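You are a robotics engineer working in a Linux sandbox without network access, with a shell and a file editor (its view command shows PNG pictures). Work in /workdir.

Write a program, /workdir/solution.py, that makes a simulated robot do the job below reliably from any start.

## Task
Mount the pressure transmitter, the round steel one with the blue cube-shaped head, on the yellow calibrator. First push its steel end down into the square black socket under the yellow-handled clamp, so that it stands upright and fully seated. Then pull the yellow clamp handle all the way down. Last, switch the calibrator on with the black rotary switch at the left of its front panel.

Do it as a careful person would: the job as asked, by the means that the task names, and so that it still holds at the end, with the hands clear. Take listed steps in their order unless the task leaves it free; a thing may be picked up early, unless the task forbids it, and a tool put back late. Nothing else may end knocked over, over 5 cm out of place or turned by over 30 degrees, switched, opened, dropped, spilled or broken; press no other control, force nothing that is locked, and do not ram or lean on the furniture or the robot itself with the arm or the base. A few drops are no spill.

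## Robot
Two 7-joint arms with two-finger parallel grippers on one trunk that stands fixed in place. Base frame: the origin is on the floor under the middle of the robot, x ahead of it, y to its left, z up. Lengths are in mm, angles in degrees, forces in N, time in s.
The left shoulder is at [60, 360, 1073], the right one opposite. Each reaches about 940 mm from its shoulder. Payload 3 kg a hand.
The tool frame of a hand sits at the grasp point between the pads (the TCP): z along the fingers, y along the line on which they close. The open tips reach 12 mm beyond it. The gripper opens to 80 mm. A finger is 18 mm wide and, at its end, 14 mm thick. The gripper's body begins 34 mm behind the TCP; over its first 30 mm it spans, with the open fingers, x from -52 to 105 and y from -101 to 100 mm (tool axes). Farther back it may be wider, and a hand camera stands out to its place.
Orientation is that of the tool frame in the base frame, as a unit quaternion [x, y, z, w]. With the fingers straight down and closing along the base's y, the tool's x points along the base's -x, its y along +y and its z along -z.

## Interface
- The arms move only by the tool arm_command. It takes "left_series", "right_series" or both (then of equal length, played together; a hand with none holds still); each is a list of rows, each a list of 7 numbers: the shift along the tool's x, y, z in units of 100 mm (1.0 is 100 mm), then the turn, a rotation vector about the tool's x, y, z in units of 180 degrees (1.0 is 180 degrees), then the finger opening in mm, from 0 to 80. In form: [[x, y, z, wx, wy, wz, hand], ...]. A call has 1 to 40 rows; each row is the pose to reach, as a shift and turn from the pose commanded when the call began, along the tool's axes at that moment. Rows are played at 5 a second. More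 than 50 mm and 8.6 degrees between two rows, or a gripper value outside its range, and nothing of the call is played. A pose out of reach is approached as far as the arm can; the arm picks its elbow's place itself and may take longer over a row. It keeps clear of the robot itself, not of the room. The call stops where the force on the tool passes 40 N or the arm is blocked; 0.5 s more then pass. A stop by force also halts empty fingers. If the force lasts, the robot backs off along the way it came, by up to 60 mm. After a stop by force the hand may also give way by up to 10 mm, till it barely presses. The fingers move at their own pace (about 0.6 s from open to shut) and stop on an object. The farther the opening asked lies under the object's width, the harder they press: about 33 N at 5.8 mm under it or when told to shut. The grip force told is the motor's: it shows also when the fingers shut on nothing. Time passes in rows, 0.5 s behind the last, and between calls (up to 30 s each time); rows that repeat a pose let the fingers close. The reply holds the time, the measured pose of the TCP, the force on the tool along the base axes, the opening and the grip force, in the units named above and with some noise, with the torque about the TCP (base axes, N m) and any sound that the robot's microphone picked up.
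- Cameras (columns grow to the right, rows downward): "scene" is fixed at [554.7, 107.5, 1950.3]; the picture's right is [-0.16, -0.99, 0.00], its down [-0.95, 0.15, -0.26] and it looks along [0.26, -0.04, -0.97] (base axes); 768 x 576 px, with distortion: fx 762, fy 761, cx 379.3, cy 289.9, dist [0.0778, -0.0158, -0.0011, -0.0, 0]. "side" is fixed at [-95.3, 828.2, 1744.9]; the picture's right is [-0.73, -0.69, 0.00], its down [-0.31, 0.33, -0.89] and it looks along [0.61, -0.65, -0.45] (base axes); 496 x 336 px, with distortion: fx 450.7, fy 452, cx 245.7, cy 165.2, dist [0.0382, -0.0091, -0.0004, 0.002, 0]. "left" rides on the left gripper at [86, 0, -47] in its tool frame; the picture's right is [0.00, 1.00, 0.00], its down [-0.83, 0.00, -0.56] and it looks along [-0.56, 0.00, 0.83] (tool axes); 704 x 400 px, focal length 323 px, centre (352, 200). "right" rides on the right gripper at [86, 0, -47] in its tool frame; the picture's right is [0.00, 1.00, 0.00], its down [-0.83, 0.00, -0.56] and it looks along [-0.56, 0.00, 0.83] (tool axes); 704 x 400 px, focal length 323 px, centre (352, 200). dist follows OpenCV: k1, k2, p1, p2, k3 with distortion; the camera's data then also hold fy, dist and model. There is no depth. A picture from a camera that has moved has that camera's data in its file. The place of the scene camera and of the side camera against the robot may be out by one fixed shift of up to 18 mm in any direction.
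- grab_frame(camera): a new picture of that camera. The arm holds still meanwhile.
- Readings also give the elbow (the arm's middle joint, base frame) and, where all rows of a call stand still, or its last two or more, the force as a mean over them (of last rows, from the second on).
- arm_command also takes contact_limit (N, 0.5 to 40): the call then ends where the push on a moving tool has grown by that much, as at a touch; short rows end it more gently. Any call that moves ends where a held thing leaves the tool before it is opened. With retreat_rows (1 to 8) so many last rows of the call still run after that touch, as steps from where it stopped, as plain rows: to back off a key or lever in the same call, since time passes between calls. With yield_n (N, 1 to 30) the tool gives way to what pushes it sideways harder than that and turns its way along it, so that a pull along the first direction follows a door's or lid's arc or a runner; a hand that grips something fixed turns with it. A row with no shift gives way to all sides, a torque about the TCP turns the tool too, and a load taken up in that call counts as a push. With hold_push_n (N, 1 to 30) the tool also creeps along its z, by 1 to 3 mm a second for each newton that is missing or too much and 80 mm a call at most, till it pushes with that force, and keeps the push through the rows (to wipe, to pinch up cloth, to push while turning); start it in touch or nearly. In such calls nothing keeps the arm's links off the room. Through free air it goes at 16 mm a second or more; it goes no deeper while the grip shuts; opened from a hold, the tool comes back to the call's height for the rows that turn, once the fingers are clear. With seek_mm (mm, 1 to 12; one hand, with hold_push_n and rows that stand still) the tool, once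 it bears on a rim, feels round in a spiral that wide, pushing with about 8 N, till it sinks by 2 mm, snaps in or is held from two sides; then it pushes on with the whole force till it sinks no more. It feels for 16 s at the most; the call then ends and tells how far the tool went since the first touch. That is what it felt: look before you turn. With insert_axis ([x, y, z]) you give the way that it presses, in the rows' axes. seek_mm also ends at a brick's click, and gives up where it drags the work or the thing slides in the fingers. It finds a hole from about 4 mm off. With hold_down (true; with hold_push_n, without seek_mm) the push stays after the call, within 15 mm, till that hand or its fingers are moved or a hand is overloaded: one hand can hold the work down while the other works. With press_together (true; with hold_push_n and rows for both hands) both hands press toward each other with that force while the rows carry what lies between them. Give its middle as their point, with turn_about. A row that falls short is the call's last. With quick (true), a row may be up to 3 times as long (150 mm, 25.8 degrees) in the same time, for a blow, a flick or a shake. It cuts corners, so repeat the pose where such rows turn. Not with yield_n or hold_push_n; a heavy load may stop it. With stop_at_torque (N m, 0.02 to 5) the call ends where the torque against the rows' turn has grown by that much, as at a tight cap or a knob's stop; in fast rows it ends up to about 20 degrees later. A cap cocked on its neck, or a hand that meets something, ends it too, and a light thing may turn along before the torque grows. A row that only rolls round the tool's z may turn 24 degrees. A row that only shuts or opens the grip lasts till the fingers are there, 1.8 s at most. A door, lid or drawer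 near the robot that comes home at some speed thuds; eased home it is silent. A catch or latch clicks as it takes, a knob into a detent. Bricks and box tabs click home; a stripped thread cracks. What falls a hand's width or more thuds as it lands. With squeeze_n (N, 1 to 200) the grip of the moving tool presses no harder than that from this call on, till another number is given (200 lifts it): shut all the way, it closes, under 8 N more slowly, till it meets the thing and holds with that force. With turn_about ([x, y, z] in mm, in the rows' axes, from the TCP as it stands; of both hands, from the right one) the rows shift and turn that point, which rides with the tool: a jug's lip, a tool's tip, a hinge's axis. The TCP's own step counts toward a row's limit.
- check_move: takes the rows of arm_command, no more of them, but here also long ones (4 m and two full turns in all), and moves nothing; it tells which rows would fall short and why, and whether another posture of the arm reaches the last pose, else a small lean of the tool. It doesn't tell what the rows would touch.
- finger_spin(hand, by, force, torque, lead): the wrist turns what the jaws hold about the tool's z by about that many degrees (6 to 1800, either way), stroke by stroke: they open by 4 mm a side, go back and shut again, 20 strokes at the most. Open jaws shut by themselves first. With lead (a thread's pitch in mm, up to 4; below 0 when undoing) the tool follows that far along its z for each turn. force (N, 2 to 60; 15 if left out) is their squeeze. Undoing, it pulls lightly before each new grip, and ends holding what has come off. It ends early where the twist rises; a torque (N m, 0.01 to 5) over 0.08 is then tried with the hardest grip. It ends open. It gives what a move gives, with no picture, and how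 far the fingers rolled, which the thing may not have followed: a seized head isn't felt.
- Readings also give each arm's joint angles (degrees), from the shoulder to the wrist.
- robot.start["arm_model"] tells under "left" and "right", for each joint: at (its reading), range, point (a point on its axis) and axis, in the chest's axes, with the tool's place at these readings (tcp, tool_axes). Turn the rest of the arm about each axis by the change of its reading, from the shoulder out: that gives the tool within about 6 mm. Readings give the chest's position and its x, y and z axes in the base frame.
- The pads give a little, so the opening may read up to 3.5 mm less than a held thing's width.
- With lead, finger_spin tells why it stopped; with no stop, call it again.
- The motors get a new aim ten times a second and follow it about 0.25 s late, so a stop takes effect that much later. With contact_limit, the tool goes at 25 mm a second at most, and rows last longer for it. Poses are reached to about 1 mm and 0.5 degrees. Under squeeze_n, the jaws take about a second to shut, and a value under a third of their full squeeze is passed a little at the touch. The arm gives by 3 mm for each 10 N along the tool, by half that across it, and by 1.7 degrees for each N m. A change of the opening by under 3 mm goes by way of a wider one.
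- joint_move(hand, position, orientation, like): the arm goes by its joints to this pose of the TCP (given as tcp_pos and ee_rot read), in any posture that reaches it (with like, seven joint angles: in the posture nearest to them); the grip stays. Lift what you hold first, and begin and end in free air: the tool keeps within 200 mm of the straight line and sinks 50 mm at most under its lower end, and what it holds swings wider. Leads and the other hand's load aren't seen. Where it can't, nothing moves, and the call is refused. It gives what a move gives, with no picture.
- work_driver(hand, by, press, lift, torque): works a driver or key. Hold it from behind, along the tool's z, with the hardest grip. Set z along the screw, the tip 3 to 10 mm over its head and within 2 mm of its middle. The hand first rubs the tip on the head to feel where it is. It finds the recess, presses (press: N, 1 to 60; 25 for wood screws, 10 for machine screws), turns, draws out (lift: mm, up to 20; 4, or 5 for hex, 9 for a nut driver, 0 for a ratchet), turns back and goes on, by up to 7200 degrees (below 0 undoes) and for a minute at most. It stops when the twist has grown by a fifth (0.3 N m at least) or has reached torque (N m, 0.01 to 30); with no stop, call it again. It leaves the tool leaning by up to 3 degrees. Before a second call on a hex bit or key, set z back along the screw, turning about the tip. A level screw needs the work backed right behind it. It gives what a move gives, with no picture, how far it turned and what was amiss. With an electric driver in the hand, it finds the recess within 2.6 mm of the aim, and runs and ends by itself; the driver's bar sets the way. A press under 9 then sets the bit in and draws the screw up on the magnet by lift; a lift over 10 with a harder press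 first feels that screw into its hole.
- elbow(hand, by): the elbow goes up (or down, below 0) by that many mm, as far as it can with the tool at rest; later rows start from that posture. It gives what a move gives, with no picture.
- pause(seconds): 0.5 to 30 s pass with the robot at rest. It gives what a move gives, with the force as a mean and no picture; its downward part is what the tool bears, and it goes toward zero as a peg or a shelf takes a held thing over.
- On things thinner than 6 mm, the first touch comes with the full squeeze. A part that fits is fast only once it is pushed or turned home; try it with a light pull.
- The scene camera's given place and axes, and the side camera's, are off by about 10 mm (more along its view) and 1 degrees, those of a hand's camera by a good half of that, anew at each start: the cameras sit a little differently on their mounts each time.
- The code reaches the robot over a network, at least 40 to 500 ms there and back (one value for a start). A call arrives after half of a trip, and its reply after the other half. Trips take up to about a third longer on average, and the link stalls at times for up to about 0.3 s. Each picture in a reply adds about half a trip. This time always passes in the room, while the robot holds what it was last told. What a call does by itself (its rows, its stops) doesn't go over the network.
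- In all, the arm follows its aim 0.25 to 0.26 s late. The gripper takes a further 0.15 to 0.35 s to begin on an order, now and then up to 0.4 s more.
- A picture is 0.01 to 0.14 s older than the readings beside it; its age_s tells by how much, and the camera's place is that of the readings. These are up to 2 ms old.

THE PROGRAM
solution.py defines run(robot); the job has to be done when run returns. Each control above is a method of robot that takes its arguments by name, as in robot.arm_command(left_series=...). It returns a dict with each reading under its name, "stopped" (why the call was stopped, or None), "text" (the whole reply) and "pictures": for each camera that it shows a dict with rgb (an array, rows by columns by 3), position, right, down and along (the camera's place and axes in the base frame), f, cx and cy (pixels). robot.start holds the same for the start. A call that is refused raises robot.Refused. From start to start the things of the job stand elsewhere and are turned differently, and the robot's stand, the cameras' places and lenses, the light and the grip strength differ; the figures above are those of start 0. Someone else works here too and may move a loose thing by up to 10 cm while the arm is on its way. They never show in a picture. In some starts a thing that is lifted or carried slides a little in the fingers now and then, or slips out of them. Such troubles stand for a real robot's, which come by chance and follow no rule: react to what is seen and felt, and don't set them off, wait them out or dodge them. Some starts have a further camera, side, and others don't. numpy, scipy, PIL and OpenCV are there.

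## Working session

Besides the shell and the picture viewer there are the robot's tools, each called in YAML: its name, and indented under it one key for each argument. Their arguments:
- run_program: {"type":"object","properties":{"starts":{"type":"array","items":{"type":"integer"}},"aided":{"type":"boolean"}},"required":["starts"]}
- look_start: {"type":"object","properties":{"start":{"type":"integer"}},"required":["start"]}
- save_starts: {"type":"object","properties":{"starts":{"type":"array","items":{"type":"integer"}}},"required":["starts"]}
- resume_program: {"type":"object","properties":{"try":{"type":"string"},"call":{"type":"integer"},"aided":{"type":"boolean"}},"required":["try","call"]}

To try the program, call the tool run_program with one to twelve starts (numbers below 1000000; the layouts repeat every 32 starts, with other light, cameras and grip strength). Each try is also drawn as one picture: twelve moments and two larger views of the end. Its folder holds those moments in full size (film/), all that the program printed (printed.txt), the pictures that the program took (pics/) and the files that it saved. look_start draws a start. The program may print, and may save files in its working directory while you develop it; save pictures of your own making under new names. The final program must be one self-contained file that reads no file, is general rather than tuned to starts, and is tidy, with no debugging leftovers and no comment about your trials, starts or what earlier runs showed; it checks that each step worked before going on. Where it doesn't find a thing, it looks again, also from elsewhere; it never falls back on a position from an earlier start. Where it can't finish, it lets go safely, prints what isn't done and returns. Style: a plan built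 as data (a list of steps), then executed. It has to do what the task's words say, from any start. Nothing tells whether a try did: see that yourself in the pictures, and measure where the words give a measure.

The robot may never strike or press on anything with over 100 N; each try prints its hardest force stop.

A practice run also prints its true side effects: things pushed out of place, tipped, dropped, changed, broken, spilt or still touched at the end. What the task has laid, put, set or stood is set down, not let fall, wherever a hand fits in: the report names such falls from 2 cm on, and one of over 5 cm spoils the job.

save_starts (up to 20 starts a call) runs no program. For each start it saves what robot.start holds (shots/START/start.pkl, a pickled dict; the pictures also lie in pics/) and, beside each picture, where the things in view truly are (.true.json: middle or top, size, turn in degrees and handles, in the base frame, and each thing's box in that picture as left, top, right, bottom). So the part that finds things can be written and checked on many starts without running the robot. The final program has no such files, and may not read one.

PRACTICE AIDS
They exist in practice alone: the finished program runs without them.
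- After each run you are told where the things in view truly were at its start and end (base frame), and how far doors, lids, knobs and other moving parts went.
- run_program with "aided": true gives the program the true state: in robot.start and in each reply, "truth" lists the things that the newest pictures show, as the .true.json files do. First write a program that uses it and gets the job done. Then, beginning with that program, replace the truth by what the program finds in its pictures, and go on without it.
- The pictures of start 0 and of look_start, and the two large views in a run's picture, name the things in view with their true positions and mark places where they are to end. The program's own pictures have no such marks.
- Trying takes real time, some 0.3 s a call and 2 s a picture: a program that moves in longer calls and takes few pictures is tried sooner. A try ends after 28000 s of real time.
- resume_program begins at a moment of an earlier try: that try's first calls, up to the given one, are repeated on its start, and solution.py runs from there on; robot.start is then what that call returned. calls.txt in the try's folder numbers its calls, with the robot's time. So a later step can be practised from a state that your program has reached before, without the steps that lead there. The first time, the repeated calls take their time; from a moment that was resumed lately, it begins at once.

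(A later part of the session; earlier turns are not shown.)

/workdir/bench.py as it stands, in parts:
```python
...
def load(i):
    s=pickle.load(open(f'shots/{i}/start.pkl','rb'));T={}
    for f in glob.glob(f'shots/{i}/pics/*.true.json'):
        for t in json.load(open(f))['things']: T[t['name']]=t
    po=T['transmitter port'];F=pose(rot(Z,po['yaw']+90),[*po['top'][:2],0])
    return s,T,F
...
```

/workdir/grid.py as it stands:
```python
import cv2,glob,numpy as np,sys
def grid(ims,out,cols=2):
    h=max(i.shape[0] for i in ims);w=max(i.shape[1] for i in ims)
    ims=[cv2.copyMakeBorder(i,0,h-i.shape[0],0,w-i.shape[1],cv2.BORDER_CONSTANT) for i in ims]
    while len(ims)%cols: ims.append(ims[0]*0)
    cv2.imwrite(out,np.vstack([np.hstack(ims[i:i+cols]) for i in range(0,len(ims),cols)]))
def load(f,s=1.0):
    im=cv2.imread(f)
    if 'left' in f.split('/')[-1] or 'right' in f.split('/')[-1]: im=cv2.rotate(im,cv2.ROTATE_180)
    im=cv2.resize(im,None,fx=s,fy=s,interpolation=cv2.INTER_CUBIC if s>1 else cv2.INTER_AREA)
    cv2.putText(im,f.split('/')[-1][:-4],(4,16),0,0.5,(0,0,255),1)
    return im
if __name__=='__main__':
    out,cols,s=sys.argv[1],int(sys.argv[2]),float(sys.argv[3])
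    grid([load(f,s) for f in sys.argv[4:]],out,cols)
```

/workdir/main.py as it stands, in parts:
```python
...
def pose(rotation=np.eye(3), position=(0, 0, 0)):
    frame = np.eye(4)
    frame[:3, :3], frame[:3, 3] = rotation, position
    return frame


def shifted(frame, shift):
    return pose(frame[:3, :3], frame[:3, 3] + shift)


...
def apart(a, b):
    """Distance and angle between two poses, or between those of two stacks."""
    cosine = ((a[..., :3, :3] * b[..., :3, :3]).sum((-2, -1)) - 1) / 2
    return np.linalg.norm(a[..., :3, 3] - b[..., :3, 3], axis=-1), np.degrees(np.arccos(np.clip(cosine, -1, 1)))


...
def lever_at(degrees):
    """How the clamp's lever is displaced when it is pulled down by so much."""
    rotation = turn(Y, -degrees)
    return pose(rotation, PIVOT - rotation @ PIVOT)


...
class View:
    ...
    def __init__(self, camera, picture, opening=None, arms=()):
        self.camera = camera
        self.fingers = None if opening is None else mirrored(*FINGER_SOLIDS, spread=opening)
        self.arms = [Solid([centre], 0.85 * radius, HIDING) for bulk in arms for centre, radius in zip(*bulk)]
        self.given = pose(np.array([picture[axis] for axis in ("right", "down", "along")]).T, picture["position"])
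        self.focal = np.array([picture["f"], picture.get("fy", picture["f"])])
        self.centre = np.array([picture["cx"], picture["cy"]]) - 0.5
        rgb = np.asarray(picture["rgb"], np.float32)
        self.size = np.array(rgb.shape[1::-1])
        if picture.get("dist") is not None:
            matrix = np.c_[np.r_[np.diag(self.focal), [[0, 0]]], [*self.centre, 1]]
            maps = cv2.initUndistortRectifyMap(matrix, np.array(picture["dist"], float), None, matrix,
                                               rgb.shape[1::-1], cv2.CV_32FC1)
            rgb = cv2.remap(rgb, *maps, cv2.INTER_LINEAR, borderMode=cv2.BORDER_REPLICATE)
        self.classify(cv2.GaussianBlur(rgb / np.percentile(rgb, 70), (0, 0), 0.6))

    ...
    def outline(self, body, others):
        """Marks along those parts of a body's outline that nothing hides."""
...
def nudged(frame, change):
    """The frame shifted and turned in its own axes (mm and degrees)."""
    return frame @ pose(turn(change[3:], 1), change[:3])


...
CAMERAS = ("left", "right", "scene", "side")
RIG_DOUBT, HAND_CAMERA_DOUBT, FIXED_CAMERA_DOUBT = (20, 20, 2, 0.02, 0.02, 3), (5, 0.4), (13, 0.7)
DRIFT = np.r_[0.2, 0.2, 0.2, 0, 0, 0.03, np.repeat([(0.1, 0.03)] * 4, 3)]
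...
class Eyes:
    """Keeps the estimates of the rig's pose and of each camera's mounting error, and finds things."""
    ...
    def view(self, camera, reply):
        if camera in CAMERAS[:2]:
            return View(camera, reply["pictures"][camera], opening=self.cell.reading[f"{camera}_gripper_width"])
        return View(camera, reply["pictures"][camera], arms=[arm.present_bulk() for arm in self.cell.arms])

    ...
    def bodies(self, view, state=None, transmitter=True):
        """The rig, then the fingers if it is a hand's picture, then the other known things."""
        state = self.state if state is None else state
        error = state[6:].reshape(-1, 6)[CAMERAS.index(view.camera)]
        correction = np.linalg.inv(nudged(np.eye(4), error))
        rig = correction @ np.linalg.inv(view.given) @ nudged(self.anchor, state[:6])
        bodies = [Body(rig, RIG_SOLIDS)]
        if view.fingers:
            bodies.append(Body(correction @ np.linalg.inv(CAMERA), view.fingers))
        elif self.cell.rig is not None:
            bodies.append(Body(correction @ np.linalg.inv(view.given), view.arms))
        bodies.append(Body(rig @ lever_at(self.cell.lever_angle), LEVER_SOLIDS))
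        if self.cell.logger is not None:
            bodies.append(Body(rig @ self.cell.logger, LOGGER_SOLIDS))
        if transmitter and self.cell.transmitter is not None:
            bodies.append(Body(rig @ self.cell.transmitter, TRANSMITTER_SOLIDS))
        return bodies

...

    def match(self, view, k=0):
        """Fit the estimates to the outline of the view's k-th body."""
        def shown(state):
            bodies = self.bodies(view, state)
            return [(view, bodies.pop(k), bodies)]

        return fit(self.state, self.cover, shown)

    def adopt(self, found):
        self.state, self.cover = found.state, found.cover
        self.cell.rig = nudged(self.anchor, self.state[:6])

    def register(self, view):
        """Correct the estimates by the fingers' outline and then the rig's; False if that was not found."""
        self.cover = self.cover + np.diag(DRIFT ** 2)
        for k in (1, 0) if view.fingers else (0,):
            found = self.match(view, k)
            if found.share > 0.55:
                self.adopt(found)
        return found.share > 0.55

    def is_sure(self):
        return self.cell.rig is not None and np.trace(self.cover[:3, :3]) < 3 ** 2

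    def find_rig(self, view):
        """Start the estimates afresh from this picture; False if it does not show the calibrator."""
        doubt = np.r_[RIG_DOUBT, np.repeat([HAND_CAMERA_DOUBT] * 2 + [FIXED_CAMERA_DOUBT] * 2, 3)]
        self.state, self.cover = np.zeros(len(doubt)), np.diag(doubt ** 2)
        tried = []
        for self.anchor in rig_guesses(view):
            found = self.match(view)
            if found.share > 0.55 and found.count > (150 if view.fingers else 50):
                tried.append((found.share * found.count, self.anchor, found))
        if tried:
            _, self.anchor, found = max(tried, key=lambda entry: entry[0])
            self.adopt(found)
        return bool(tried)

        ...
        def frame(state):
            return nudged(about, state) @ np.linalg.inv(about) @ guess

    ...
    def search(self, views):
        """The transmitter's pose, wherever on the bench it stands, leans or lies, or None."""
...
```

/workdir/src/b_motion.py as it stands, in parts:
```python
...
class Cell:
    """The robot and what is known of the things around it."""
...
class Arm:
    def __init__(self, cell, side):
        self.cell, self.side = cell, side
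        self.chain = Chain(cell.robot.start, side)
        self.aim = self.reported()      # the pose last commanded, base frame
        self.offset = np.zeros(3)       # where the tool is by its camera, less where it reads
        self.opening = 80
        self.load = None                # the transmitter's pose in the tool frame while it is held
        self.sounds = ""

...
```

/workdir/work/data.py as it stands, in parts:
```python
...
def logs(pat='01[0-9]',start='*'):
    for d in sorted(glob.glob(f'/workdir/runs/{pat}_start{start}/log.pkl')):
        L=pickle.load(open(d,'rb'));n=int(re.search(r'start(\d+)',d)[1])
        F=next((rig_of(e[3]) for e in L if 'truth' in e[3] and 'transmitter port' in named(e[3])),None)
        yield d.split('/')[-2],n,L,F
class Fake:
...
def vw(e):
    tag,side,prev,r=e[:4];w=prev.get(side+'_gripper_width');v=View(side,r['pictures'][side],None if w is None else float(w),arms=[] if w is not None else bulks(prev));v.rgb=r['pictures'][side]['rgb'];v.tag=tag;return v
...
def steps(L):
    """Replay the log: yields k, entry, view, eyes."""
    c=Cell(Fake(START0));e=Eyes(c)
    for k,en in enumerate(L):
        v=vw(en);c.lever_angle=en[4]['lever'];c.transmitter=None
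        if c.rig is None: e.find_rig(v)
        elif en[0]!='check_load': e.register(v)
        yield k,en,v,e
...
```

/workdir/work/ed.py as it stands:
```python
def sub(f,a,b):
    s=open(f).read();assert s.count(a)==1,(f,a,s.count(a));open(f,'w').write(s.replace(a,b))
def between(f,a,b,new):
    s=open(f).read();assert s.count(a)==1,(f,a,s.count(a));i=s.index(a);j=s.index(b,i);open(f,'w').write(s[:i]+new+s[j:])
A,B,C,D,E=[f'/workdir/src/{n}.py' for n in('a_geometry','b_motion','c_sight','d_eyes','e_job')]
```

```bash
cd /workdir && cat > work/r3.py <<'EOF'
from data import *
np.set_printoptions(precision=2)
for name,n,L,F in logs(sys.argv[1]):
  for side in('left','right'):
    ks=[k for k in range(len(L)) if L[k][1]==side and L[k][0]!='check_load'][:12]
    if len(ks)<7: continue
    V=[vw(L[k]) for k in ks];lev=[L[k][4]['lever'] for k in ks]
    for k,en,v,e in steps(L[:ks[2]+1]): pass
    i=6+6*CAMERAS.index(side);cam0=e.state[i:i+6];out=f'{n:7d} {side[0]} f {V[0].focal[0]} scene {L[0][3]["pictures"]["scene"]["f"]} z0 {(np.linalg.inv(F)@e.cell.rig)[2,3]:5.1f}'
    def shown(s):
        out=[]
        for v,a in zip(V,lev):
            C=np.diag([1+s[12]/100]*2+[1,1])@np.linalg.inv(nudged(np.eye(4),s[6:12]));rig=Body(C@np.linalg.inv(v.given)@nudged(F,s[:6]),RIG_SOLIDS);fi=Body(C@np.linalg.inv(CAMERA),v.fingers);lv=Body(rig.frame@lever_at(a),LEVER_SOLIDS)
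            out+=[(v,rig,[fi,lv]),(v,fi,[rig])]
        return out
    for fs in(1e-3,1.5):
        s=np.r_[np.zeros(6),cam0,0]
        for sd in(1,.5,.3):
            f=fit(s,np.diag((sd*np.r_[2,2,2,.01,.01,.3,2,2,3,.4,.4,.4,fs])**2),shown);s=f.state
        out+=f' | share {f.share:.2f} z {s[2]:5.1f} camz {s[8]:5.1f}'
    print(out,f'f% {s[12]:5.2f}',flush=True)
EOF
(OMP_NUM_THREADS=1 timeout 560 python work/r3.py 021 > work/o1.txt &  OMP_NUM_THREADS=1 timeout 560 python work/r3.py 019 > work/o2.txt; wait); cat work/o1.txt work/o2.txt
```

```text
 271060 r f 322.8 scene 762.0 z0  -1.5 | share 0.85 z  -1.3 camz  12.7 | share 0.86 z  -1.3 camz  12.9 f% -0.12
 379164 l f 322.8 scene 762.0 z0  -0.6 | share 0.87 z   0.3 camz  13.7 | share 0.87 z   0.3 camz  13.8 f% -0.07
 558982 l f 322.8 scene 613.6 z0  -0.4 | share 0.93 z   0.1 camz   3.2 | share 0.93 z   0.2 camz   3.4 f% -0.17
 656364 r f 322.8 scene 753.5 z0  -1.9 | share 0.88 z  -1.4 camz   1.5 | share 0.88 z  -1.4 camz   1.7 f% -0.11
 686880 l f 322.8 scene 762.0 z0  -1.3 | share 0.87 z  -0.1 camz   0.7 | share 0.87 z  -0.0 camz   1.0 f% -0.18
 727173 l f 322.8 scene 762.0 z0  -0.8 | share 0.85 z   0.2 camz   1.4 | share 0.86 z   0.0 camz   1.6 f% -0.26
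 727173 r f 322.8 scene 762.0 z0  -2.8 | share 0.83 z  -1.6 camz   2.7 | share 0.83 z  -1.4 camz   3.1 f% -0.30
 779017 l f 322.8 scene 703.4 z0  -0.6 | share 0.85 z   0.5 camz   7.5 | share 0.85 z   0.5 camz   7.7 f% -0.18
 781016 r f 322.8 scene 762.0 z0  -2.4 | share 0.87 z  -1.4 camz   6.0 | share 0.87 z  -1.3 camz   6.2 f% -0.16
 837019 r f 322.8 scene 762.0 z0  -2.3 | share 0.82 z  -1.5 camz  -3.6 | share 0.82 z  -1.4 camz  -3.4 f% -0.20
 885597 l f 322.8 scene 762.0 z0  -1.1 | share 0.87 z  -0.1 camz   2.9 | share 0.87 z  -0.2 camz   3.2 f% -0.42
 885597 r f 322.8 scene 762.0 z0  -2.0 | share 0.85 z  -1.8 camz  -1.3 | share 0.85 z  -1.8 camz  -1.2 f% -0.01
 970305 l f 322.8 scene 762.0 z0  -5.6 | share 0.83 z   0.5 camz -18.2 | share 0.89 z   0.3 camz -12.6 f% -1.93
 991449 l f 322.8 scene 762.0 z0  -0.7 | share 0.85 z  -0.3 camz  -4.7 | share 0.84 z  -0.4 camz  -4.3 f% -0.42
 991449 r f 322.8 scene 762.0 z0  -2.1 | share 0.90 z  -1.6 camz  -2.0 | share 0.90 z  -1.4 camz  -1.7 f% -0.22
    142 l f 322.8 scene 762.0 z0  -1.4 | share 0.90 z  -0.2 camz  -5.2 | share 0.89 z   0.3 camz  -4.9 f% -0.22
    143 l f 322.8 scene 762.0 z0  -0.6 | share 0.87 z   0.0 camz   3.1 | share 0.87 z   0.1 camz   3.1 f% -0.05
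    144 l f 322.8 scene 573.3 z0  -1.8 | share 0.90 z  -0.2 camz   2.7 | share 0.90 z  -0.1 camz   3.2 f% -0.44
    145 l f 322.8 scene 554.0 z0  -0.1 | share 0.87 z   0.5 camz   8.9 | share 0.87 z   0.5 camz   9.1 f% -0.16
    146 l f 322.8 scene 762.0 z0  -1.2 | share 0.87 z  -0.1 camz  -3.2 | share 0.87 z  -0.1 camz  -3.2 f% -0.03
    147 l f 322.8 scene 762.0 z0  -0.9 | share 0.86 z   0.1 camz   1.2 | share 0.86 z   0.2 camz   1.7 f% -0.38
    148 r f 322.8 scene 762.0 z0  -1.7 | share 0.88 z  -1.2 camz  -4.5 | share 0.88 z  -1.2 camz  -4.4 f% -0.04
    149 l f 322.8 scene 578.2 z0  -0.2 | share 0.87 z  -0.1 camz  -5.5 | share 0.87 z  -0.1 camz  -5.5 f% -0.02
    150 l f 322.8 scene 725.8 z0  -0.4 | share 0.87 z  -0.1 camz  -7.8 | share 0.88 z  -0.1 camz  -7.8 f% -0.02
    151 l f 322.8 scene 762.0 z0  -0.9 | share 0.88 z  -0.0 camz -13.0 | share 0.88 z  -0.0 camz -13.0 f% -0.02
    152 r f 322.8 scene 762.0 z0  -2.1 | share 0.86 z  -1.3 camz   0.3 | share 0.86 z  -1.3 camz   0.5 f% -0.13
    153 l f 322.8 scene 762.0 z0  -0.4 | share 0.84 z  -0.0 camz   6.2 | share 0.84 z  -0.0 camz   6.2 f% -0.04
    153 r f 322.8 scene 762.0 z0  -3.7 | share 0.87 z  -1.9 camz  -6.4 | share 0.87 z  -1.9 camz  -6.5 f%  0.09
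```

```bash
cd /workdir && cat > work/r4.py <<'EOF'
from data import *
np.set_printoptions(precision=1)
for name,n,L,F in logs(sys.argv[1]):
  for side in('left','right'):
    ks=[k for k in range(len(L)) if L[k][1]==side];B=[];C=[];T_=[]
    if len(ks)<5: continue
    for k in ks:
        p=L[k][3]['pictures'][side];G=pose(np.array([p[a] for a in('right','down','along')]).T,p['position'])
        r=L[k][2];T=pose(Rotation.from_quat(r[side+'_ee_rot']).as_matrix(),r[side+'_tcp_pos']);o=(G@np.linalg.inv(CAMERA))[:3,3]-T[:3,3]
        B.append(o);C.append(o@G[:3,:3]);T_.append(o@T[:3,:3])
    print(n,side[0],'base',np.mean(B,0),np.std(B,0),'cam',np.mean(C,0),np.std(C,0),'tool',np.mean(T_,0))
EOF
python work/r4.py 021; python work/r4.py 019
```

```text
271060 r base [ 0.7  0.1 -0.2] [0.3 0.3 0.2] cam [-0.   0.2  0.5] [0.5 0.4 0.3] tool [-0.5 -0.   0.3]
379164 l base [0.1 0.3 1.3] [0.2 0.3 0.3] cam [ 0.2  1.1 -0.4] [0.4 0.5 0.4] tool [-0.7  0.2 -1. ]
558982 l base [ 0.5 -0.2  1.2] [0.3 0.3 0.4] cam [-0.   1.1 -0.6] [0.3 0.3 0.4] tool [-0.6 -0.  -1.1]
656364 r base [-0.4  0.6 -0.3] [0.3 0.2 0.2] cam [ 0.3 -0.2 -0.4] [0.3 0.5 0.5] tool [ 0.4  0.3 -0.2]
686880 l base [-0.3 -0.   0.9] [0.2 0.2 0.3] cam [ 0.2  0.7 -0.5] [0.2 0.4 0.2] tool [-0.3  0.2 -0.8]
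727173 l base [0.3 0.1 1.2] [0.4 0.2 0.1] cam [ 0.6  1.  -0.4] [0.3 0.2 0.4] tool [-0.6  0.6 -0.9]
727173 r base [-0.4 -0.6 -0.1] [0.4 0.2 0.3] cam [-0.3 -0.1 -0.4] [0.4 0.3 0.4] tool [ 0.3 -0.3 -0.3]
779017 l base [0.3 0.  1.4] [0.3 0.4 0.3] cam [-0.1  1.2 -0.4] [0.6 0.4 0.4] tool [-0.7 -0.1 -1. ]
781016 r base [ 0.3  0.7 -0.4] [0.3 0.3 0.2] cam [ 0.6 -0.1  0.2] [0.4 0.5 0.4] tool [-0.   0.6  0.2]
837019 r base [ 0.3 -0.9 -0.4] [0.2 0.2 0.3] cam [-0.8 -0.1  0.3] [0.3 0.5 0.4] tool [-0.1 -0.8  0.3]
885597 l base [0.3 0.1 0.8] [0.2 0.2 0.3] cam [ 0.5  0.7 -0.1] [0.2 0.1 0.3] tool [-0.5  0.5 -0.5]
885597 r base [-0.6 -0.5 -0.4] [0.3 0.3 0.2] cam [-0.5 -0.3 -0.2] [0.4 0.6 0.4] tool [ 0.4 -0.5 -0. ]
970305 l base [ 3.2 -0.6 -2. ] [1.2 1.5 2. ] cam [-0.2  1.1  4.6] [0.2 0.3 0.4] tool [-3.4 -0.2  3.2]
991449 l base [-0.3 -0.1  1.1] [0.2 0.2 0.1] cam [ 0.   0.9 -0.5] [0.3 0.2 0.3] tool [-0.5  0.  -0.9]
991449 r base [ 0.3  0.6 -0.2] [0.3 0.2 0.2] cam [0.3 0.1 0.5] [0.4 0.4 0.2] tool [-0.4  0.3  0.3]
142 l base [ 0.  -0.2  1.1] [0.3 0.2 0.2] cam [-0.   1.  -0.5] [0.3 0.3 0.2] tool [-0.5 -0.  -1. ]
143 l base [-0.3 -0.2  1.2] [0.3 0.3 0.2] cam [ 0.2  1.  -0.6] [0.4 0.4 0.3] tool [-0.5  0.2 -1.1]
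144 l base [-0.2 -0.2  1.2] [0.2 0.2 0.3] cam [-0.1  1.  -0.6] [0.3 0.3 0.3] tool [-0.5 -0.  -1.1]
145 l base [-0.4 -0.1  1.3] [0.3 0.3 0.2] cam [ 0.   1.1 -0.7] [0.4 0.4 0.3] tool [-0.5  0.  -1.2]
146 l base [ 0.2 -0.   1.2] [0.2 0.3 0.2] cam [ 0.   1.1 -0.4] [0.3 0.4 0.4] tool [-0.7  0.  -1. ]
147 l base [0.1 0.  1.1] [0.2 0.2 0.3] cam [ 0.   1.  -0.4] [0.3 0.3 0.4] tool [-0.6  0.  -0.9]
148 r base [-0.7 -0.1 -0.4] [0.3 0.3 0.2] cam [ 0.  -0.3 -0.4] [0.4 0.3 0.5] tool [ 0.4  0.  -0.2]
149 l base [0.2 0.1 1.1] [0.2 0.3 0.2] cam [ 0.1  0.9 -0.3] [0.4 0.3 0.4] tool [-0.6  0.1 -0.8]
150 l base [ 0.1 -0.3  1.1] [0.3 0.3 0.3] cam [-0.1  1.  -0.4] [0.2 0.3 0.3] tool [-0.6 -0.1 -0.9]
151 l base [ 0.2 -0.3  1.2] [0.3 0.3 0.2] cam [-0.1  1.1 -0.4] [0.3 0.4 0.3] tool [-0.7 -0.1 -1. ]
152 r base [ 0.9  0.  -0.5] [0.3 0.3 0.2] cam [0.2 0.2 0.8] [0.5 0.5 0.2] tool [-0.6  0.2  0.5]
153 l base [-0.2 -0.3  0.9] [0.2 0.2 0.2] cam [-0.1  0.8 -0.3] [0.3 0.2 0.3] tool [-0.5 -0.1 -0.8]
153 r base [ 0.2  0.6 -0.3] [0.3 0.2 0.2] cam [0.4 0.  0.4] [0.4 0.3 0.3] tool [-0.3  0.4  0.3]
```

```bash
cd /workdir && cat > work/r5.py <<'EOF'
from data import *
np.set_printoptions(precision=1)
rows=[]
for f in glob.glob('shots/*/start.pkl'):
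    s=pickle.load(open(f,'rb'))
    for side in('left','right'):
        p=s['pictures'][side];G=pose(np.array([p[a] for a in('right','down','along')]).T,p['position'])
        T=pose(Rotation.from_quat(s[side+'_ee_rot']).as_matrix(),s[side+'_tcp_pos']);d=np.linalg.inv(T@CAMERA)@G
        rows.append((side,f.split('/')[1],*d[:3,3],*np.degrees(Rotation.from_matrix(d[:3,:3]).as_rotvec()),p['f']))
for side in('left','right'):
    R=np.array([r[2:] for r in rows if r[0]==side]);print(side,len(R),np.median(R,0),R.std(0),R.min(0),R.max(0))
    for r in rows:
        if r[0]==side and np.abs(np.array(r[2:5])-np.median(R,0)[:3]).max()>1.8: print('  ',r[1],np.array(r[2:]))
EOF
python work/r5.py; python work/r4.py '01[0-8]' | awk '{print}' | python -c "
import sys,re
for l in sys.stdin:
    c=[float(v) for v in re.search(r'cam \[([^]]*)\]',l)[1].split()]
    if max(map(abs,c))>1.6: print(l.rstrip())
"; cat runs/021_start970305/pics/000_left.json; cat start0/pics/000_left.json; ls runs/021_start970305/pics | head -5
```

```text
left 32 [  0.    0.7  -0.8  -0.1  -0.    0.  322.8] [0.2 0.4 0.2 0.1 0.  0.1 0. ] [ -0.4  -0.7  -1.2  -0.2  -0.1  -0.2 322.8] [  0.5   1.4  -0.4   0.    0.1   0.1 322.8]
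right 32 [  0.1  -0.1   0.5  -0.   -0.    0.  322.8] [0.6 0.7 0.3 0.1 0.1 0.1 0. ] [ -1.   -3.1  -0.2  -0.2  -0.1  -0.1 322.8] [  0.9   0.7   1.    0.1   0.1   0.1 322.8]
   6 [  0.3  -3.1   0.6   0.1  -0.1  -0.1 322.8]
{"position": [375.9, 251.7, 1434.3], "right": [-0.0014, 1.0, 0.0005], "down": [0.8268, 0.0009, 0.5625], "along": [0.5625, 0.0011, -0.8268], "f": 322.8, "cx": 352.0, "cy": 200.0, "age_s": 0.048}{"position": [321.5, 263.1, 1433.3], "right": [0.0008, 1.0, -0.0006], "down": [0.8273, -0.0004, 0.5617], "along": [0.5617, -0.0009, -0.8273], "f": 322.8, "cx": 352.0, "cy": 200.0, "age_s": 0.019}000_left.json
000_left.png
000_right.json
000_right.png
000_scene.json
```

save_starts:
  starts: [970305,200001,200002,200003,200004,200005,200006,200007,200008,200009,200010,200011,200012,200013,200014,200015,200016,200017,200018,200019]

```text
shots/970305: start.pkl, pics/000_scene.true.json, pics/000_right.true.json, pics/000_left.true.json, pics/000_side.true.json
shots/200001: start.pkl, pics/000_scene.true.json, pics/000_right.true.json, pics/000_left.true.json, pics/000_side.true.json
shots/200002: start.pkl, pics/000_scene.true.json, pics/000_right.true.json, pics/000_left.true.json, pics/000_side.true.json
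shots/200003: start.pkl, pics/000_scene.true.json, pics/000_right.true.json, pics/000_left.true.json, pics/000_side.true.json
shots/200004: start.pkl, pics/000_scene.true.json, pics/000_right.true.json, pics/000_left.true.json, pics/000_side.true.json
shots/200005: start.pkl, pics/000_scene.true.json, pics/000_right.true.json, pics/000_left.true.json, pics/000_side.true.json
shots/200006: start.pkl, pics/000_scene.true.json, pics/000_right.true.json, pics/000_left.true.json, pics/000_side.true.json
shots/200007: start.pkl, pics/000_scene.true.json, pics/000_right.true.json, pics/000_left.true.json, pics/000_side.true.json
shots/200008: start.pkl, pics/000_scene.true.json, pics/000_right.true.json, pics/000_left.true.json, pics/000_side.true.json
shots/200009: start.pkl, pics/000_scene.true.json, pics/000_right.true.json, pics/000_left.true.json, pics/000_side.true.json
shots/200010: start.pkl, pics/000_scene.true.json, pics/000_right.true.json, pics/000_left.true.json, pics/000_side.true.json
shots/200011: start.pkl, pics/000_scene.true.json, pics/000_right.true.json, pics/000_left.true.json, pics/000_side.true.json
shots/200012: start.pkl, pics/000_scene.true.json, pics/000_right.true.json, pics/000_left.true.json, pics/000_side.true.json
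shots/200013: start.pkl, pics/000_scene.true.json, pics/000_right.true.json, pics/000_left.true.json, pics/000_side.true.json
shots/200014: start.pkl, pics/000_scene.true.json, pics/000_right.true.json, pics/000_left.true.json, pics/000_side.true.json
shots/200015: start.pkl, pics/000_scene.true.json, pics/000_right.true.json, pics/000_left.true.json, pics/000_side.true.json
shots/200016: start.pkl, pics/000_scene.true.json, pics/000_right.true.json, pics/000_left.true.json, pics/000_side.true.json
shots/200017: start.pkl, pics/000_scene.true.json, pics/000_right.true.json, pics/000_left.true.json, pics/000_side.true.json
shots/200018: start.pkl, pics/000_scene.true.json, pics/000_right.true.json, pics/000_left.true.json, pics/000_side.true.json
shots/200019: start.pkl, pics/000_scene.true.json, pics/000_right.true.json, pics/000_left.true.json, pics/000_side.true.json
```

```bash
cd /workdir && python work/r5.py
```

```text
left 52 [  0.    0.8  -0.8  -0.1  -0.    0.  322.8] [0.2 0.4 0.8 0.1 0.1 0.1 0. ] [ -0.6  -0.7  -1.2  -0.2  -0.1  -0.2 322.8] [  0.5   1.4   4.5   0.    0.1   0.1 322.8]
   970305 [ -0.6   0.7   4.5  -0.1   0.1  -0.1 322.8]
right 52 [  0.4  -0.1   0.5  -0.1  -0.    0.  322.8] [0.6 0.6 0.3 0.1 0.1 0.1 0. ] [ -1.   -3.1  -0.2  -0.2  -0.1  -0.1 322.8] [  1.1   0.7   1.    0.1   0.1   0.1 322.8]
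   6 [  0.3  -3.1   0.6   0.1  -0.1  -0.1 322.8]
```

```bash
cd /workdir && grep -c "register False" runs/019_*/printed.txt runs/021_*/printed.txt | awk -F: '{printf "%s ",$2}'; echo; grep -h "register False" runs/019_*/printed.txt | head -8; python - <<'EOF'
import pickle
L=pickle.load(open('/workdir/runs/021_start970305/log.pkl','rb'));print([k for k in L[3][3]]);print(L[3][3]['text'][:300]); print(L[2][3]['text'][:300])
EOF
grep -n "offset\b" src/*.py | grep -v offsets; grep -n "CAMERA\b" src/*.py
```

```text
0 0 2 1 3 0 0 0 3 0 0 0 0 0 0 0 1 0 0 0 0 0 14 0 
   [10] register False left rig err [ 0.2 -0.3 -0.4] 0.10
   [16] register False left rig err [ 0.1 -0.2 -0.1] 0.09
   [15] register False left rig err [-0.3 -0.1  0.8] -0.13
   [8] register False left rig err [ 1.   0.8 -0.7] 0.00
   [9] register False left rig err [ 1.   0.8 -0.7] -0.00
   [10] register False left rig err [ 1.   0.8 -0.7] -0.00
   [8] register False left rig err [ 0.4  0.  -0.4] 0.06
   [9] register False left rig err [ 0.4 -0.  -0.4] 0.06
['stopped', 'text', 'taken', 'truth', 'pictures']
taken
taken
src/b_motion.py:45:        self.offset = np.zeros(3)       # where the tool is by its camera, less where it reads
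src/b_motion.py:57:        return self.cell.to_rig(shifted(self.reported(), self.offset))
src/b_motion.py:220:        aims = polyline([self.aim] + [shifted(self.cell.rig @ p, -self.offset) for p in poses], mm)
src/d_eyes.py:93:        arm.offset = (view.given @ np.linalg.inv(CAMERA))[:3, 3] - arm.reported()[:3, 3]
src/a_geometry.py:194:CAMERA = pose(np.array([[0, 1, 0], [-0.8273, 0, -0.5617], [-0.5617, 0, 0.8273]]).T, (86, 0, -47))
src/b_motion.py:275:        camera = tool @ CAMERA
src/d_eyes.py:93:        arm.offset = (view.given @ np.linalg.inv(CAMERA))[:3, 3] - arm.reported()[:3, 3]
src/d_eyes.py:112:            bodies.append(Body(correction @ np.linalg.inv(CAMERA), view.fingers))
```

```bash
cd /workdir && cat > work/r6.py <<'EOF'
from data import *
np.set_printoptions(precision=1)
D=[];A=[]
for name,n,L,F in logs(sys.argv[1]):
  for side in('left','right'):
    ks=[k for k in range(len(L)) if L[k][1]==side];C=[]
    if len(ks)<5: continue
    for k in ks:
        p=L[k][3]['pictures'][side];G=pose(np.array([p[a] for a in('right','down','along')]).T,p['position'])
        r=L[k][2];T=pose(Rotation.from_quat(r[side+'_ee_rot']).as_matrix(),r[side+'_tcp_pos']);d=np.linalg.inv(T)@G@np.linalg.inv(CAMERA)
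        C.append(np.r_[d[:3,3],np.degrees(Rotation.from_matrix(d[:3,:3]).as_rotvec())])
    C=np.array(C);dev=C-np.median(C,0);D+=list(np.linalg.norm(dev[:,:3],axis=1));A+=list(np.linalg.norm(C[:,3:],axis=1))
    for k,d in zip(ks,dev):
        if np.linalg.norm(d[:3])>1.7: print(name,k,L[k][0],d)
print(len(D),np.percentile(D,[50,90,99,100]),np.percentile(A,[50,90,99,100]).round(2).tolist())
EOF
python work/r6.py '0[12][0-9]' | tail -20
```

```text
017_start116 46 pick_up [-1.1  1.  -0.9  0.1 -0.  -0. ]
017_start116 52 pick_up [-1.2  1.  -0.7  0.1 -0.1  0. ]
017_start116 58 pick_up [-1.2  0.6 -1.   0.1 -0.1 -0. ]
017_start116 64 pick_up [-1.1  1.  -0.9  0.1 -0.1 -0. ]
017_start116 76 pick_up [-1.2  1.  -1.1  0.2 -0.1  0. ]
017_start116 88 pick_up [-1.2  0.6 -1.   0.1 -0.1 -0. ]
018_start116 28 look_at [-1.7 -0.2  0.3  0.1  0.  -0. ]
018_start116 47 pick_up [-0.8  1.6  0.4  0.1 -0.  -0. ]
018_start116 48 check_load [-0.9  1.5  0.2  0.1  0.   0. ]
018_start116 51 check_load [-1.2  1.2 -0.5  0.2 -0.1  0.1]
020_start155 23 pull_clamp [-0.9  1.8 -1.4  0.   0.   0. ]
020_start155 24 views_of [-0.9  0.2 -1.7  0.  -0.  -0.1]
020_start168 23 pull_clamp [-1.8  0.8  0.1  0.1  0.  -0. ]
020_start172 18 pull_clamp [-1.  -1.5 -1.   0.  -0.1  0.1]
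021_start656364 14 pull_clamp [-1.7 -0.2 -0.5  0.1 -0.   0. ]
021_start727173 20 views_of [-0.8  1.5 -0.1  0.   0.1 -0.1]
021_start781016 16 pull_clamp [-0.9 -1.2 -0.9 -0.1 -0.  -0.1]
021_start837019 16 pull_clamp [-1.1  1.1 -1.5  0.1  0.   0. ]
021_start885597 15 pull_clamp [-1.8  0.3 -1.1  0.  -0.   0.1]
2276 [0.5 1.  1.8 2.5] [0.11, 0.2, 0.29, 0.57]
```

```bash
cd /workdir && PYTHONPATH=work python - <<'EOF'
from ed import *
sub(A,'''def shifted(frame, shift):''','''def camera_pose(picture):
    return pose(np.array([picture[axis] for axis in ("right", "down", "along")]).T, picture["position"])


def shifted(frame, shift):''')
sub(C,'''pose(np.array([picture[axis] for axis in ("right", "down", "along")]).T, picture["position"])''','camera_pose(picture)')
sub(B,'''        self.opening = 80
''','''        mount = np.linalg.inv(self.aim) @ camera_pose(cell.robot.start["pictures"][side])
        self.mount = mount if apart(mount, CAMERA)[0] > 2 else CAMERA   # less than that is the readings' own error
        self.opening = 80
''')
sub(D,"(view.given @ np.linalg.inv(CAMERA))[:3, 3]","(view.given @ np.linalg.inv(arm.mount))[:3, 3]")
sub(D,'''        error = state[6:].reshape(-1, 6)[CAMERAS.index(view.camera)]
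        correction = np.linalg.inv(nudged(np.eye(4), error))
''','''        number = CAMERAS.index(view.camera)
        correction = np.linalg.inv(nudged(np.eye(4), state[6:].reshape(-1, 6)[number]))
''')
sub(D,"Body(correction @ np.linalg.inv(CAMERA), view.fingers)","Body(correction @ np.linalg.inv(self.cell.arms[number].mount), view.fingers)")
sub(D,"RIG_DOUBT, HAND_CAMERA_DOUBT, FIXED_CAMERA_DOUBT = (20, 20, 2, 0.02, 0.02, 3), (5, 0.4), (13, 0.7)","""RIG_DOUBT = (20, 20, 2, 0.02, 0.02, 3)
HAND_CAMERA_DOUBT, FIXED_CAMERA_DOUBT = (5, 5, 8, 0.45, 0.45, 0.45), (13, 13, 17, 0.7, 0.7, 0.7)""")
sub(D,"doubt = np.r_[RIG_DOUBT, np.repeat([HAND_CAMERA_DOUBT] * 2 + [FIXED_CAMERA_DOUBT] * 2, 3)]","doubt = np.r_[RIG_DOUBT, 2 * HAND_CAMERA_DOUBT, 2 * FIXED_CAMERA_DOUBT]")
sub(D,"doubt = np.r_[RIG_DOUBT, 2 * HAND_CAMERA_DOUBT, 2 * FIXED_CAMERA_DOUBT]","doubt = np.concatenate([RIG_DOUBT] + [HAND_CAMERA_DOUBT] * 2 + [FIXED_CAMERA_DOUBT] * 2)")
sub(D,'''    def match(self, view, k=0):
        """Fit the estimates to the outline of the view's k-th body."""''','''    def match(self, view, k=0, looseness=0):
        """Fit the estimates to the outline of the view's k-th body; looseness lets them change more."""''')
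sub(D,"return fit(self.state, self.cover, shown)","return fit(self.state, self.cover + np.diag((looseness * DRIFT) ** 2), shown)")
between(D,"    def register(self, view):","    def is_sure",'''    def register(self, view):
        """Correct the estimates by the fingers' outline and then the rig's; False if that was not found."""
        self.cover = self.cover + np.diag(DRIFT ** 2)
        if view.fingers:
            self.adopt(self.match(view, 1), 0.55)
        if self.adopt(self.match(view), 0.55):
            return True
        loose = self.match(view, looseness=12)
        return loose.count > 60 and self.adopt(loose, 0.75)

''')
between(D,"    def adopt(self, found):","    def register",'''    def adopt(self, found, least):
        """Take a fit over if it found at least this share of the outline."""
        if found.share > least:
            self.state, self.cover = found.state, found.cover
            self.cell.rig = nudged(self.anchor, self.state[:6])
        return found.share > least

''')
sub(D,'''        if tried:
            _, self.anchor, found = max(tried, key=lambda entry: entry[0])
            self.adopt(found)
        return bool(tried)''','''        if not tried:
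            return False
        _, self.anchor, found = max(tried, key=lambda entry: entry[0])
        return self.adopt(found, 0.55)''')
EOF
cat > work/r7.py <<'EOF'
from data import *
np.set_printoptions(precision=1)
m=Eyes.match;S={}
def m2(e,v,k=0,looseness=0):
    f=m(e,v,k,looseness)
    if looseness: S['l']=f'{v.camera[0]}{f.share:.2f}/{f.count}'+('!!!' if f.share>.75 and f.count>60 else '')
    return f
Eyes.match=m2
for name,n,L,F in logs(sys.argv[1],sys.argv[2] if len(sys.argv)>2 else '*'):
    o=[];E=[]
    for k,en,v,e in steps(L[:int(sys.argv[3]) if len(sys.argv)>3 else 40]):
        if len(sys.argv)>4: e.cell.arms[0].mount=Cell(Fake(pickle.load(open(f'shots/{n}/start.pkl','rb')))).arms[0].mount
        d=(np.linalg.inv(F)@e.cell.rig)[:3,3] if e.cell.rig is not None else np.zeros(3);E.append(d)
        if 'l' in S: o.append(f"{k}:{S.pop('l')}")
    print(name,E[2],E[7],E[-1],np.abs(E[2:]).max(0),*o,flush=True)
EOF
OMP_NUM_THREADS=1 python work/r7.py 021 970305 16; OMP_NUM_THREADS=1 python work/r7.py 021 970305 16 m; (OMP_NUM_THREADS=1 python work/r7.py 019 > work/o1.txt & OMP_NUM_THREADS=1 python work/r7.py 017 > work/o2.txt; wait); cat work/o1.txt work/o2.txt
```

```text
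021_start970305 [ 2.  -0.1 -5.3] [ 0.6 -0.7 -6.2] [ 1.7 -3.1 -2.2] [3.4 4.3 6.3] 8:l0.95/211!!! 11:l0.95/109!!! 15:l0.82/145!!!
021_start970305 [ 0.4  0.7 -1.6] [ 0.3 -0.1 -1.3] [ 0.1  0.  -0.4] [0.5 0.7 1.7]
019_start142 [ 0.4  0.3 -1.2] [ 0.4 -0.  -0.7] [0.1 0.3 0. ] [0.5 0.5 1.4]
019_start143 [-0.   1.2 -0.5] [ 0.   0.6 -0.3] [-0.3  0.3 -0.2] [0.3 1.3 0.7]
019_start144 [ 0.2 -0.  -1.6] [ 0.  -0.3 -1.4] [-0.1 -0.5 -0.2] [0.3 0.6 1.8] 16:l0.00/0
019_start145 [ 0.   0.  -0.1] [-0.  -0.1  0. ] [-0.9 -0.2  0.4] [0.9 0.4 0.6] 15:l0.00/0
019_start146 [ 0.3  0.9 -1. ] [ 1.   0.8 -0.7] [-0.1  0.3 -0.3] [1.  0.9 1.2] 8:l0.00/0 9:l0.00/0
019_start147 [ 0.1 -0.7 -0.7] [ 0.1 -0.6 -0.3] [-0.1 -0.1  0.1] [0.3 0.9 1. ]
019_start148 [-0.5 -0.3 -1.7] [-0.6 -0.1 -1.4] [-0.8 -0.1 -1.4] [1.1 0.3 1.7]
019_start149 [ 0.7 -0.5 -0. ] [ 0.7 -0.2 -0.4] [ 0.1 -0.  -0.2] [0.9 0.5 0.6]
019_start150 [ 0.   0.1 -0.3] [ 0.4  0.  -0.4] [-0.2 -0.7 -0.2] [0.4 0.7 0.5] 8:l0.00/0 9:l0.00/0
019_start151 [-0.4  0.  -0.8] [-0.2 -0.3 -0.5] [-0.4 -0.  -0. ] [0.4 0.3 0.8]
019_start152 [ 1.  -0.2 -2.1] [ 1.  -0.2 -2.1] [ 1.4  0.1 -1.5] [1.4 0.2 2.2]
019_start153 [-0.1  0.6 -3.4] [ 1.5  0.9 -2.3] [ 0.2 -0.2 -0.8] [1.5 1.8 3.7]
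017_start104 [ 0.7  0.6 -2.7] [ 0.6  0.4 -2.5] [ 0.8  0.7 -1.8] [0.9 0.8 2.9]
017_start107 [ 0.1  0.9 -2.5] [ 0.1  1.1 -2.2] [ 0.6  0.4 -1.4] [0.6 1.2 2.8]
017_start111 [ 0.7  0.2 -0.7] [ 0.5 -0.3 -0.7] [ 0.7  0.  -0.2] [0.8 0.4 1. ] 18:l0.00/0 19:l0.00/0 26:l0.00/0 27:l0.00/0
017_start113 [ 0.5  0.  -0.8] [ 0.3 -0.2 -0.5] [ 1.  -0.3 -0.6] [1.  0.4 0.9]
017_start115 [ 0.8 -0.2 -0.5] [ 0.5  0.2 -0. ] [ 0.3 -0.1  0.2] [0.8 0.2 0.6] 19:l0.00/0
017_start116 [ 0.1 -0.5 -2.1] [ 0.3 -1.3 -1.4] [ 0.6 -1.3 -1.7] [0.9 2.2 2.4] 27:r0.48/225 28:r0.57/221
017_start118 [-0.6 -0.9 -1.6] [-0.1 -1.  -0.9] [ 0.  -0.6 -1.4] [0.6 1.  1.8] 8:l0.00/0 9:l0.00/0 12:l0.00/0
017_start120 [ 0.  -0.7 -1.3] [-0.  -0.4 -1.4] [-0.2  0.  -0.9] [0.2 0.7 1.5]
```

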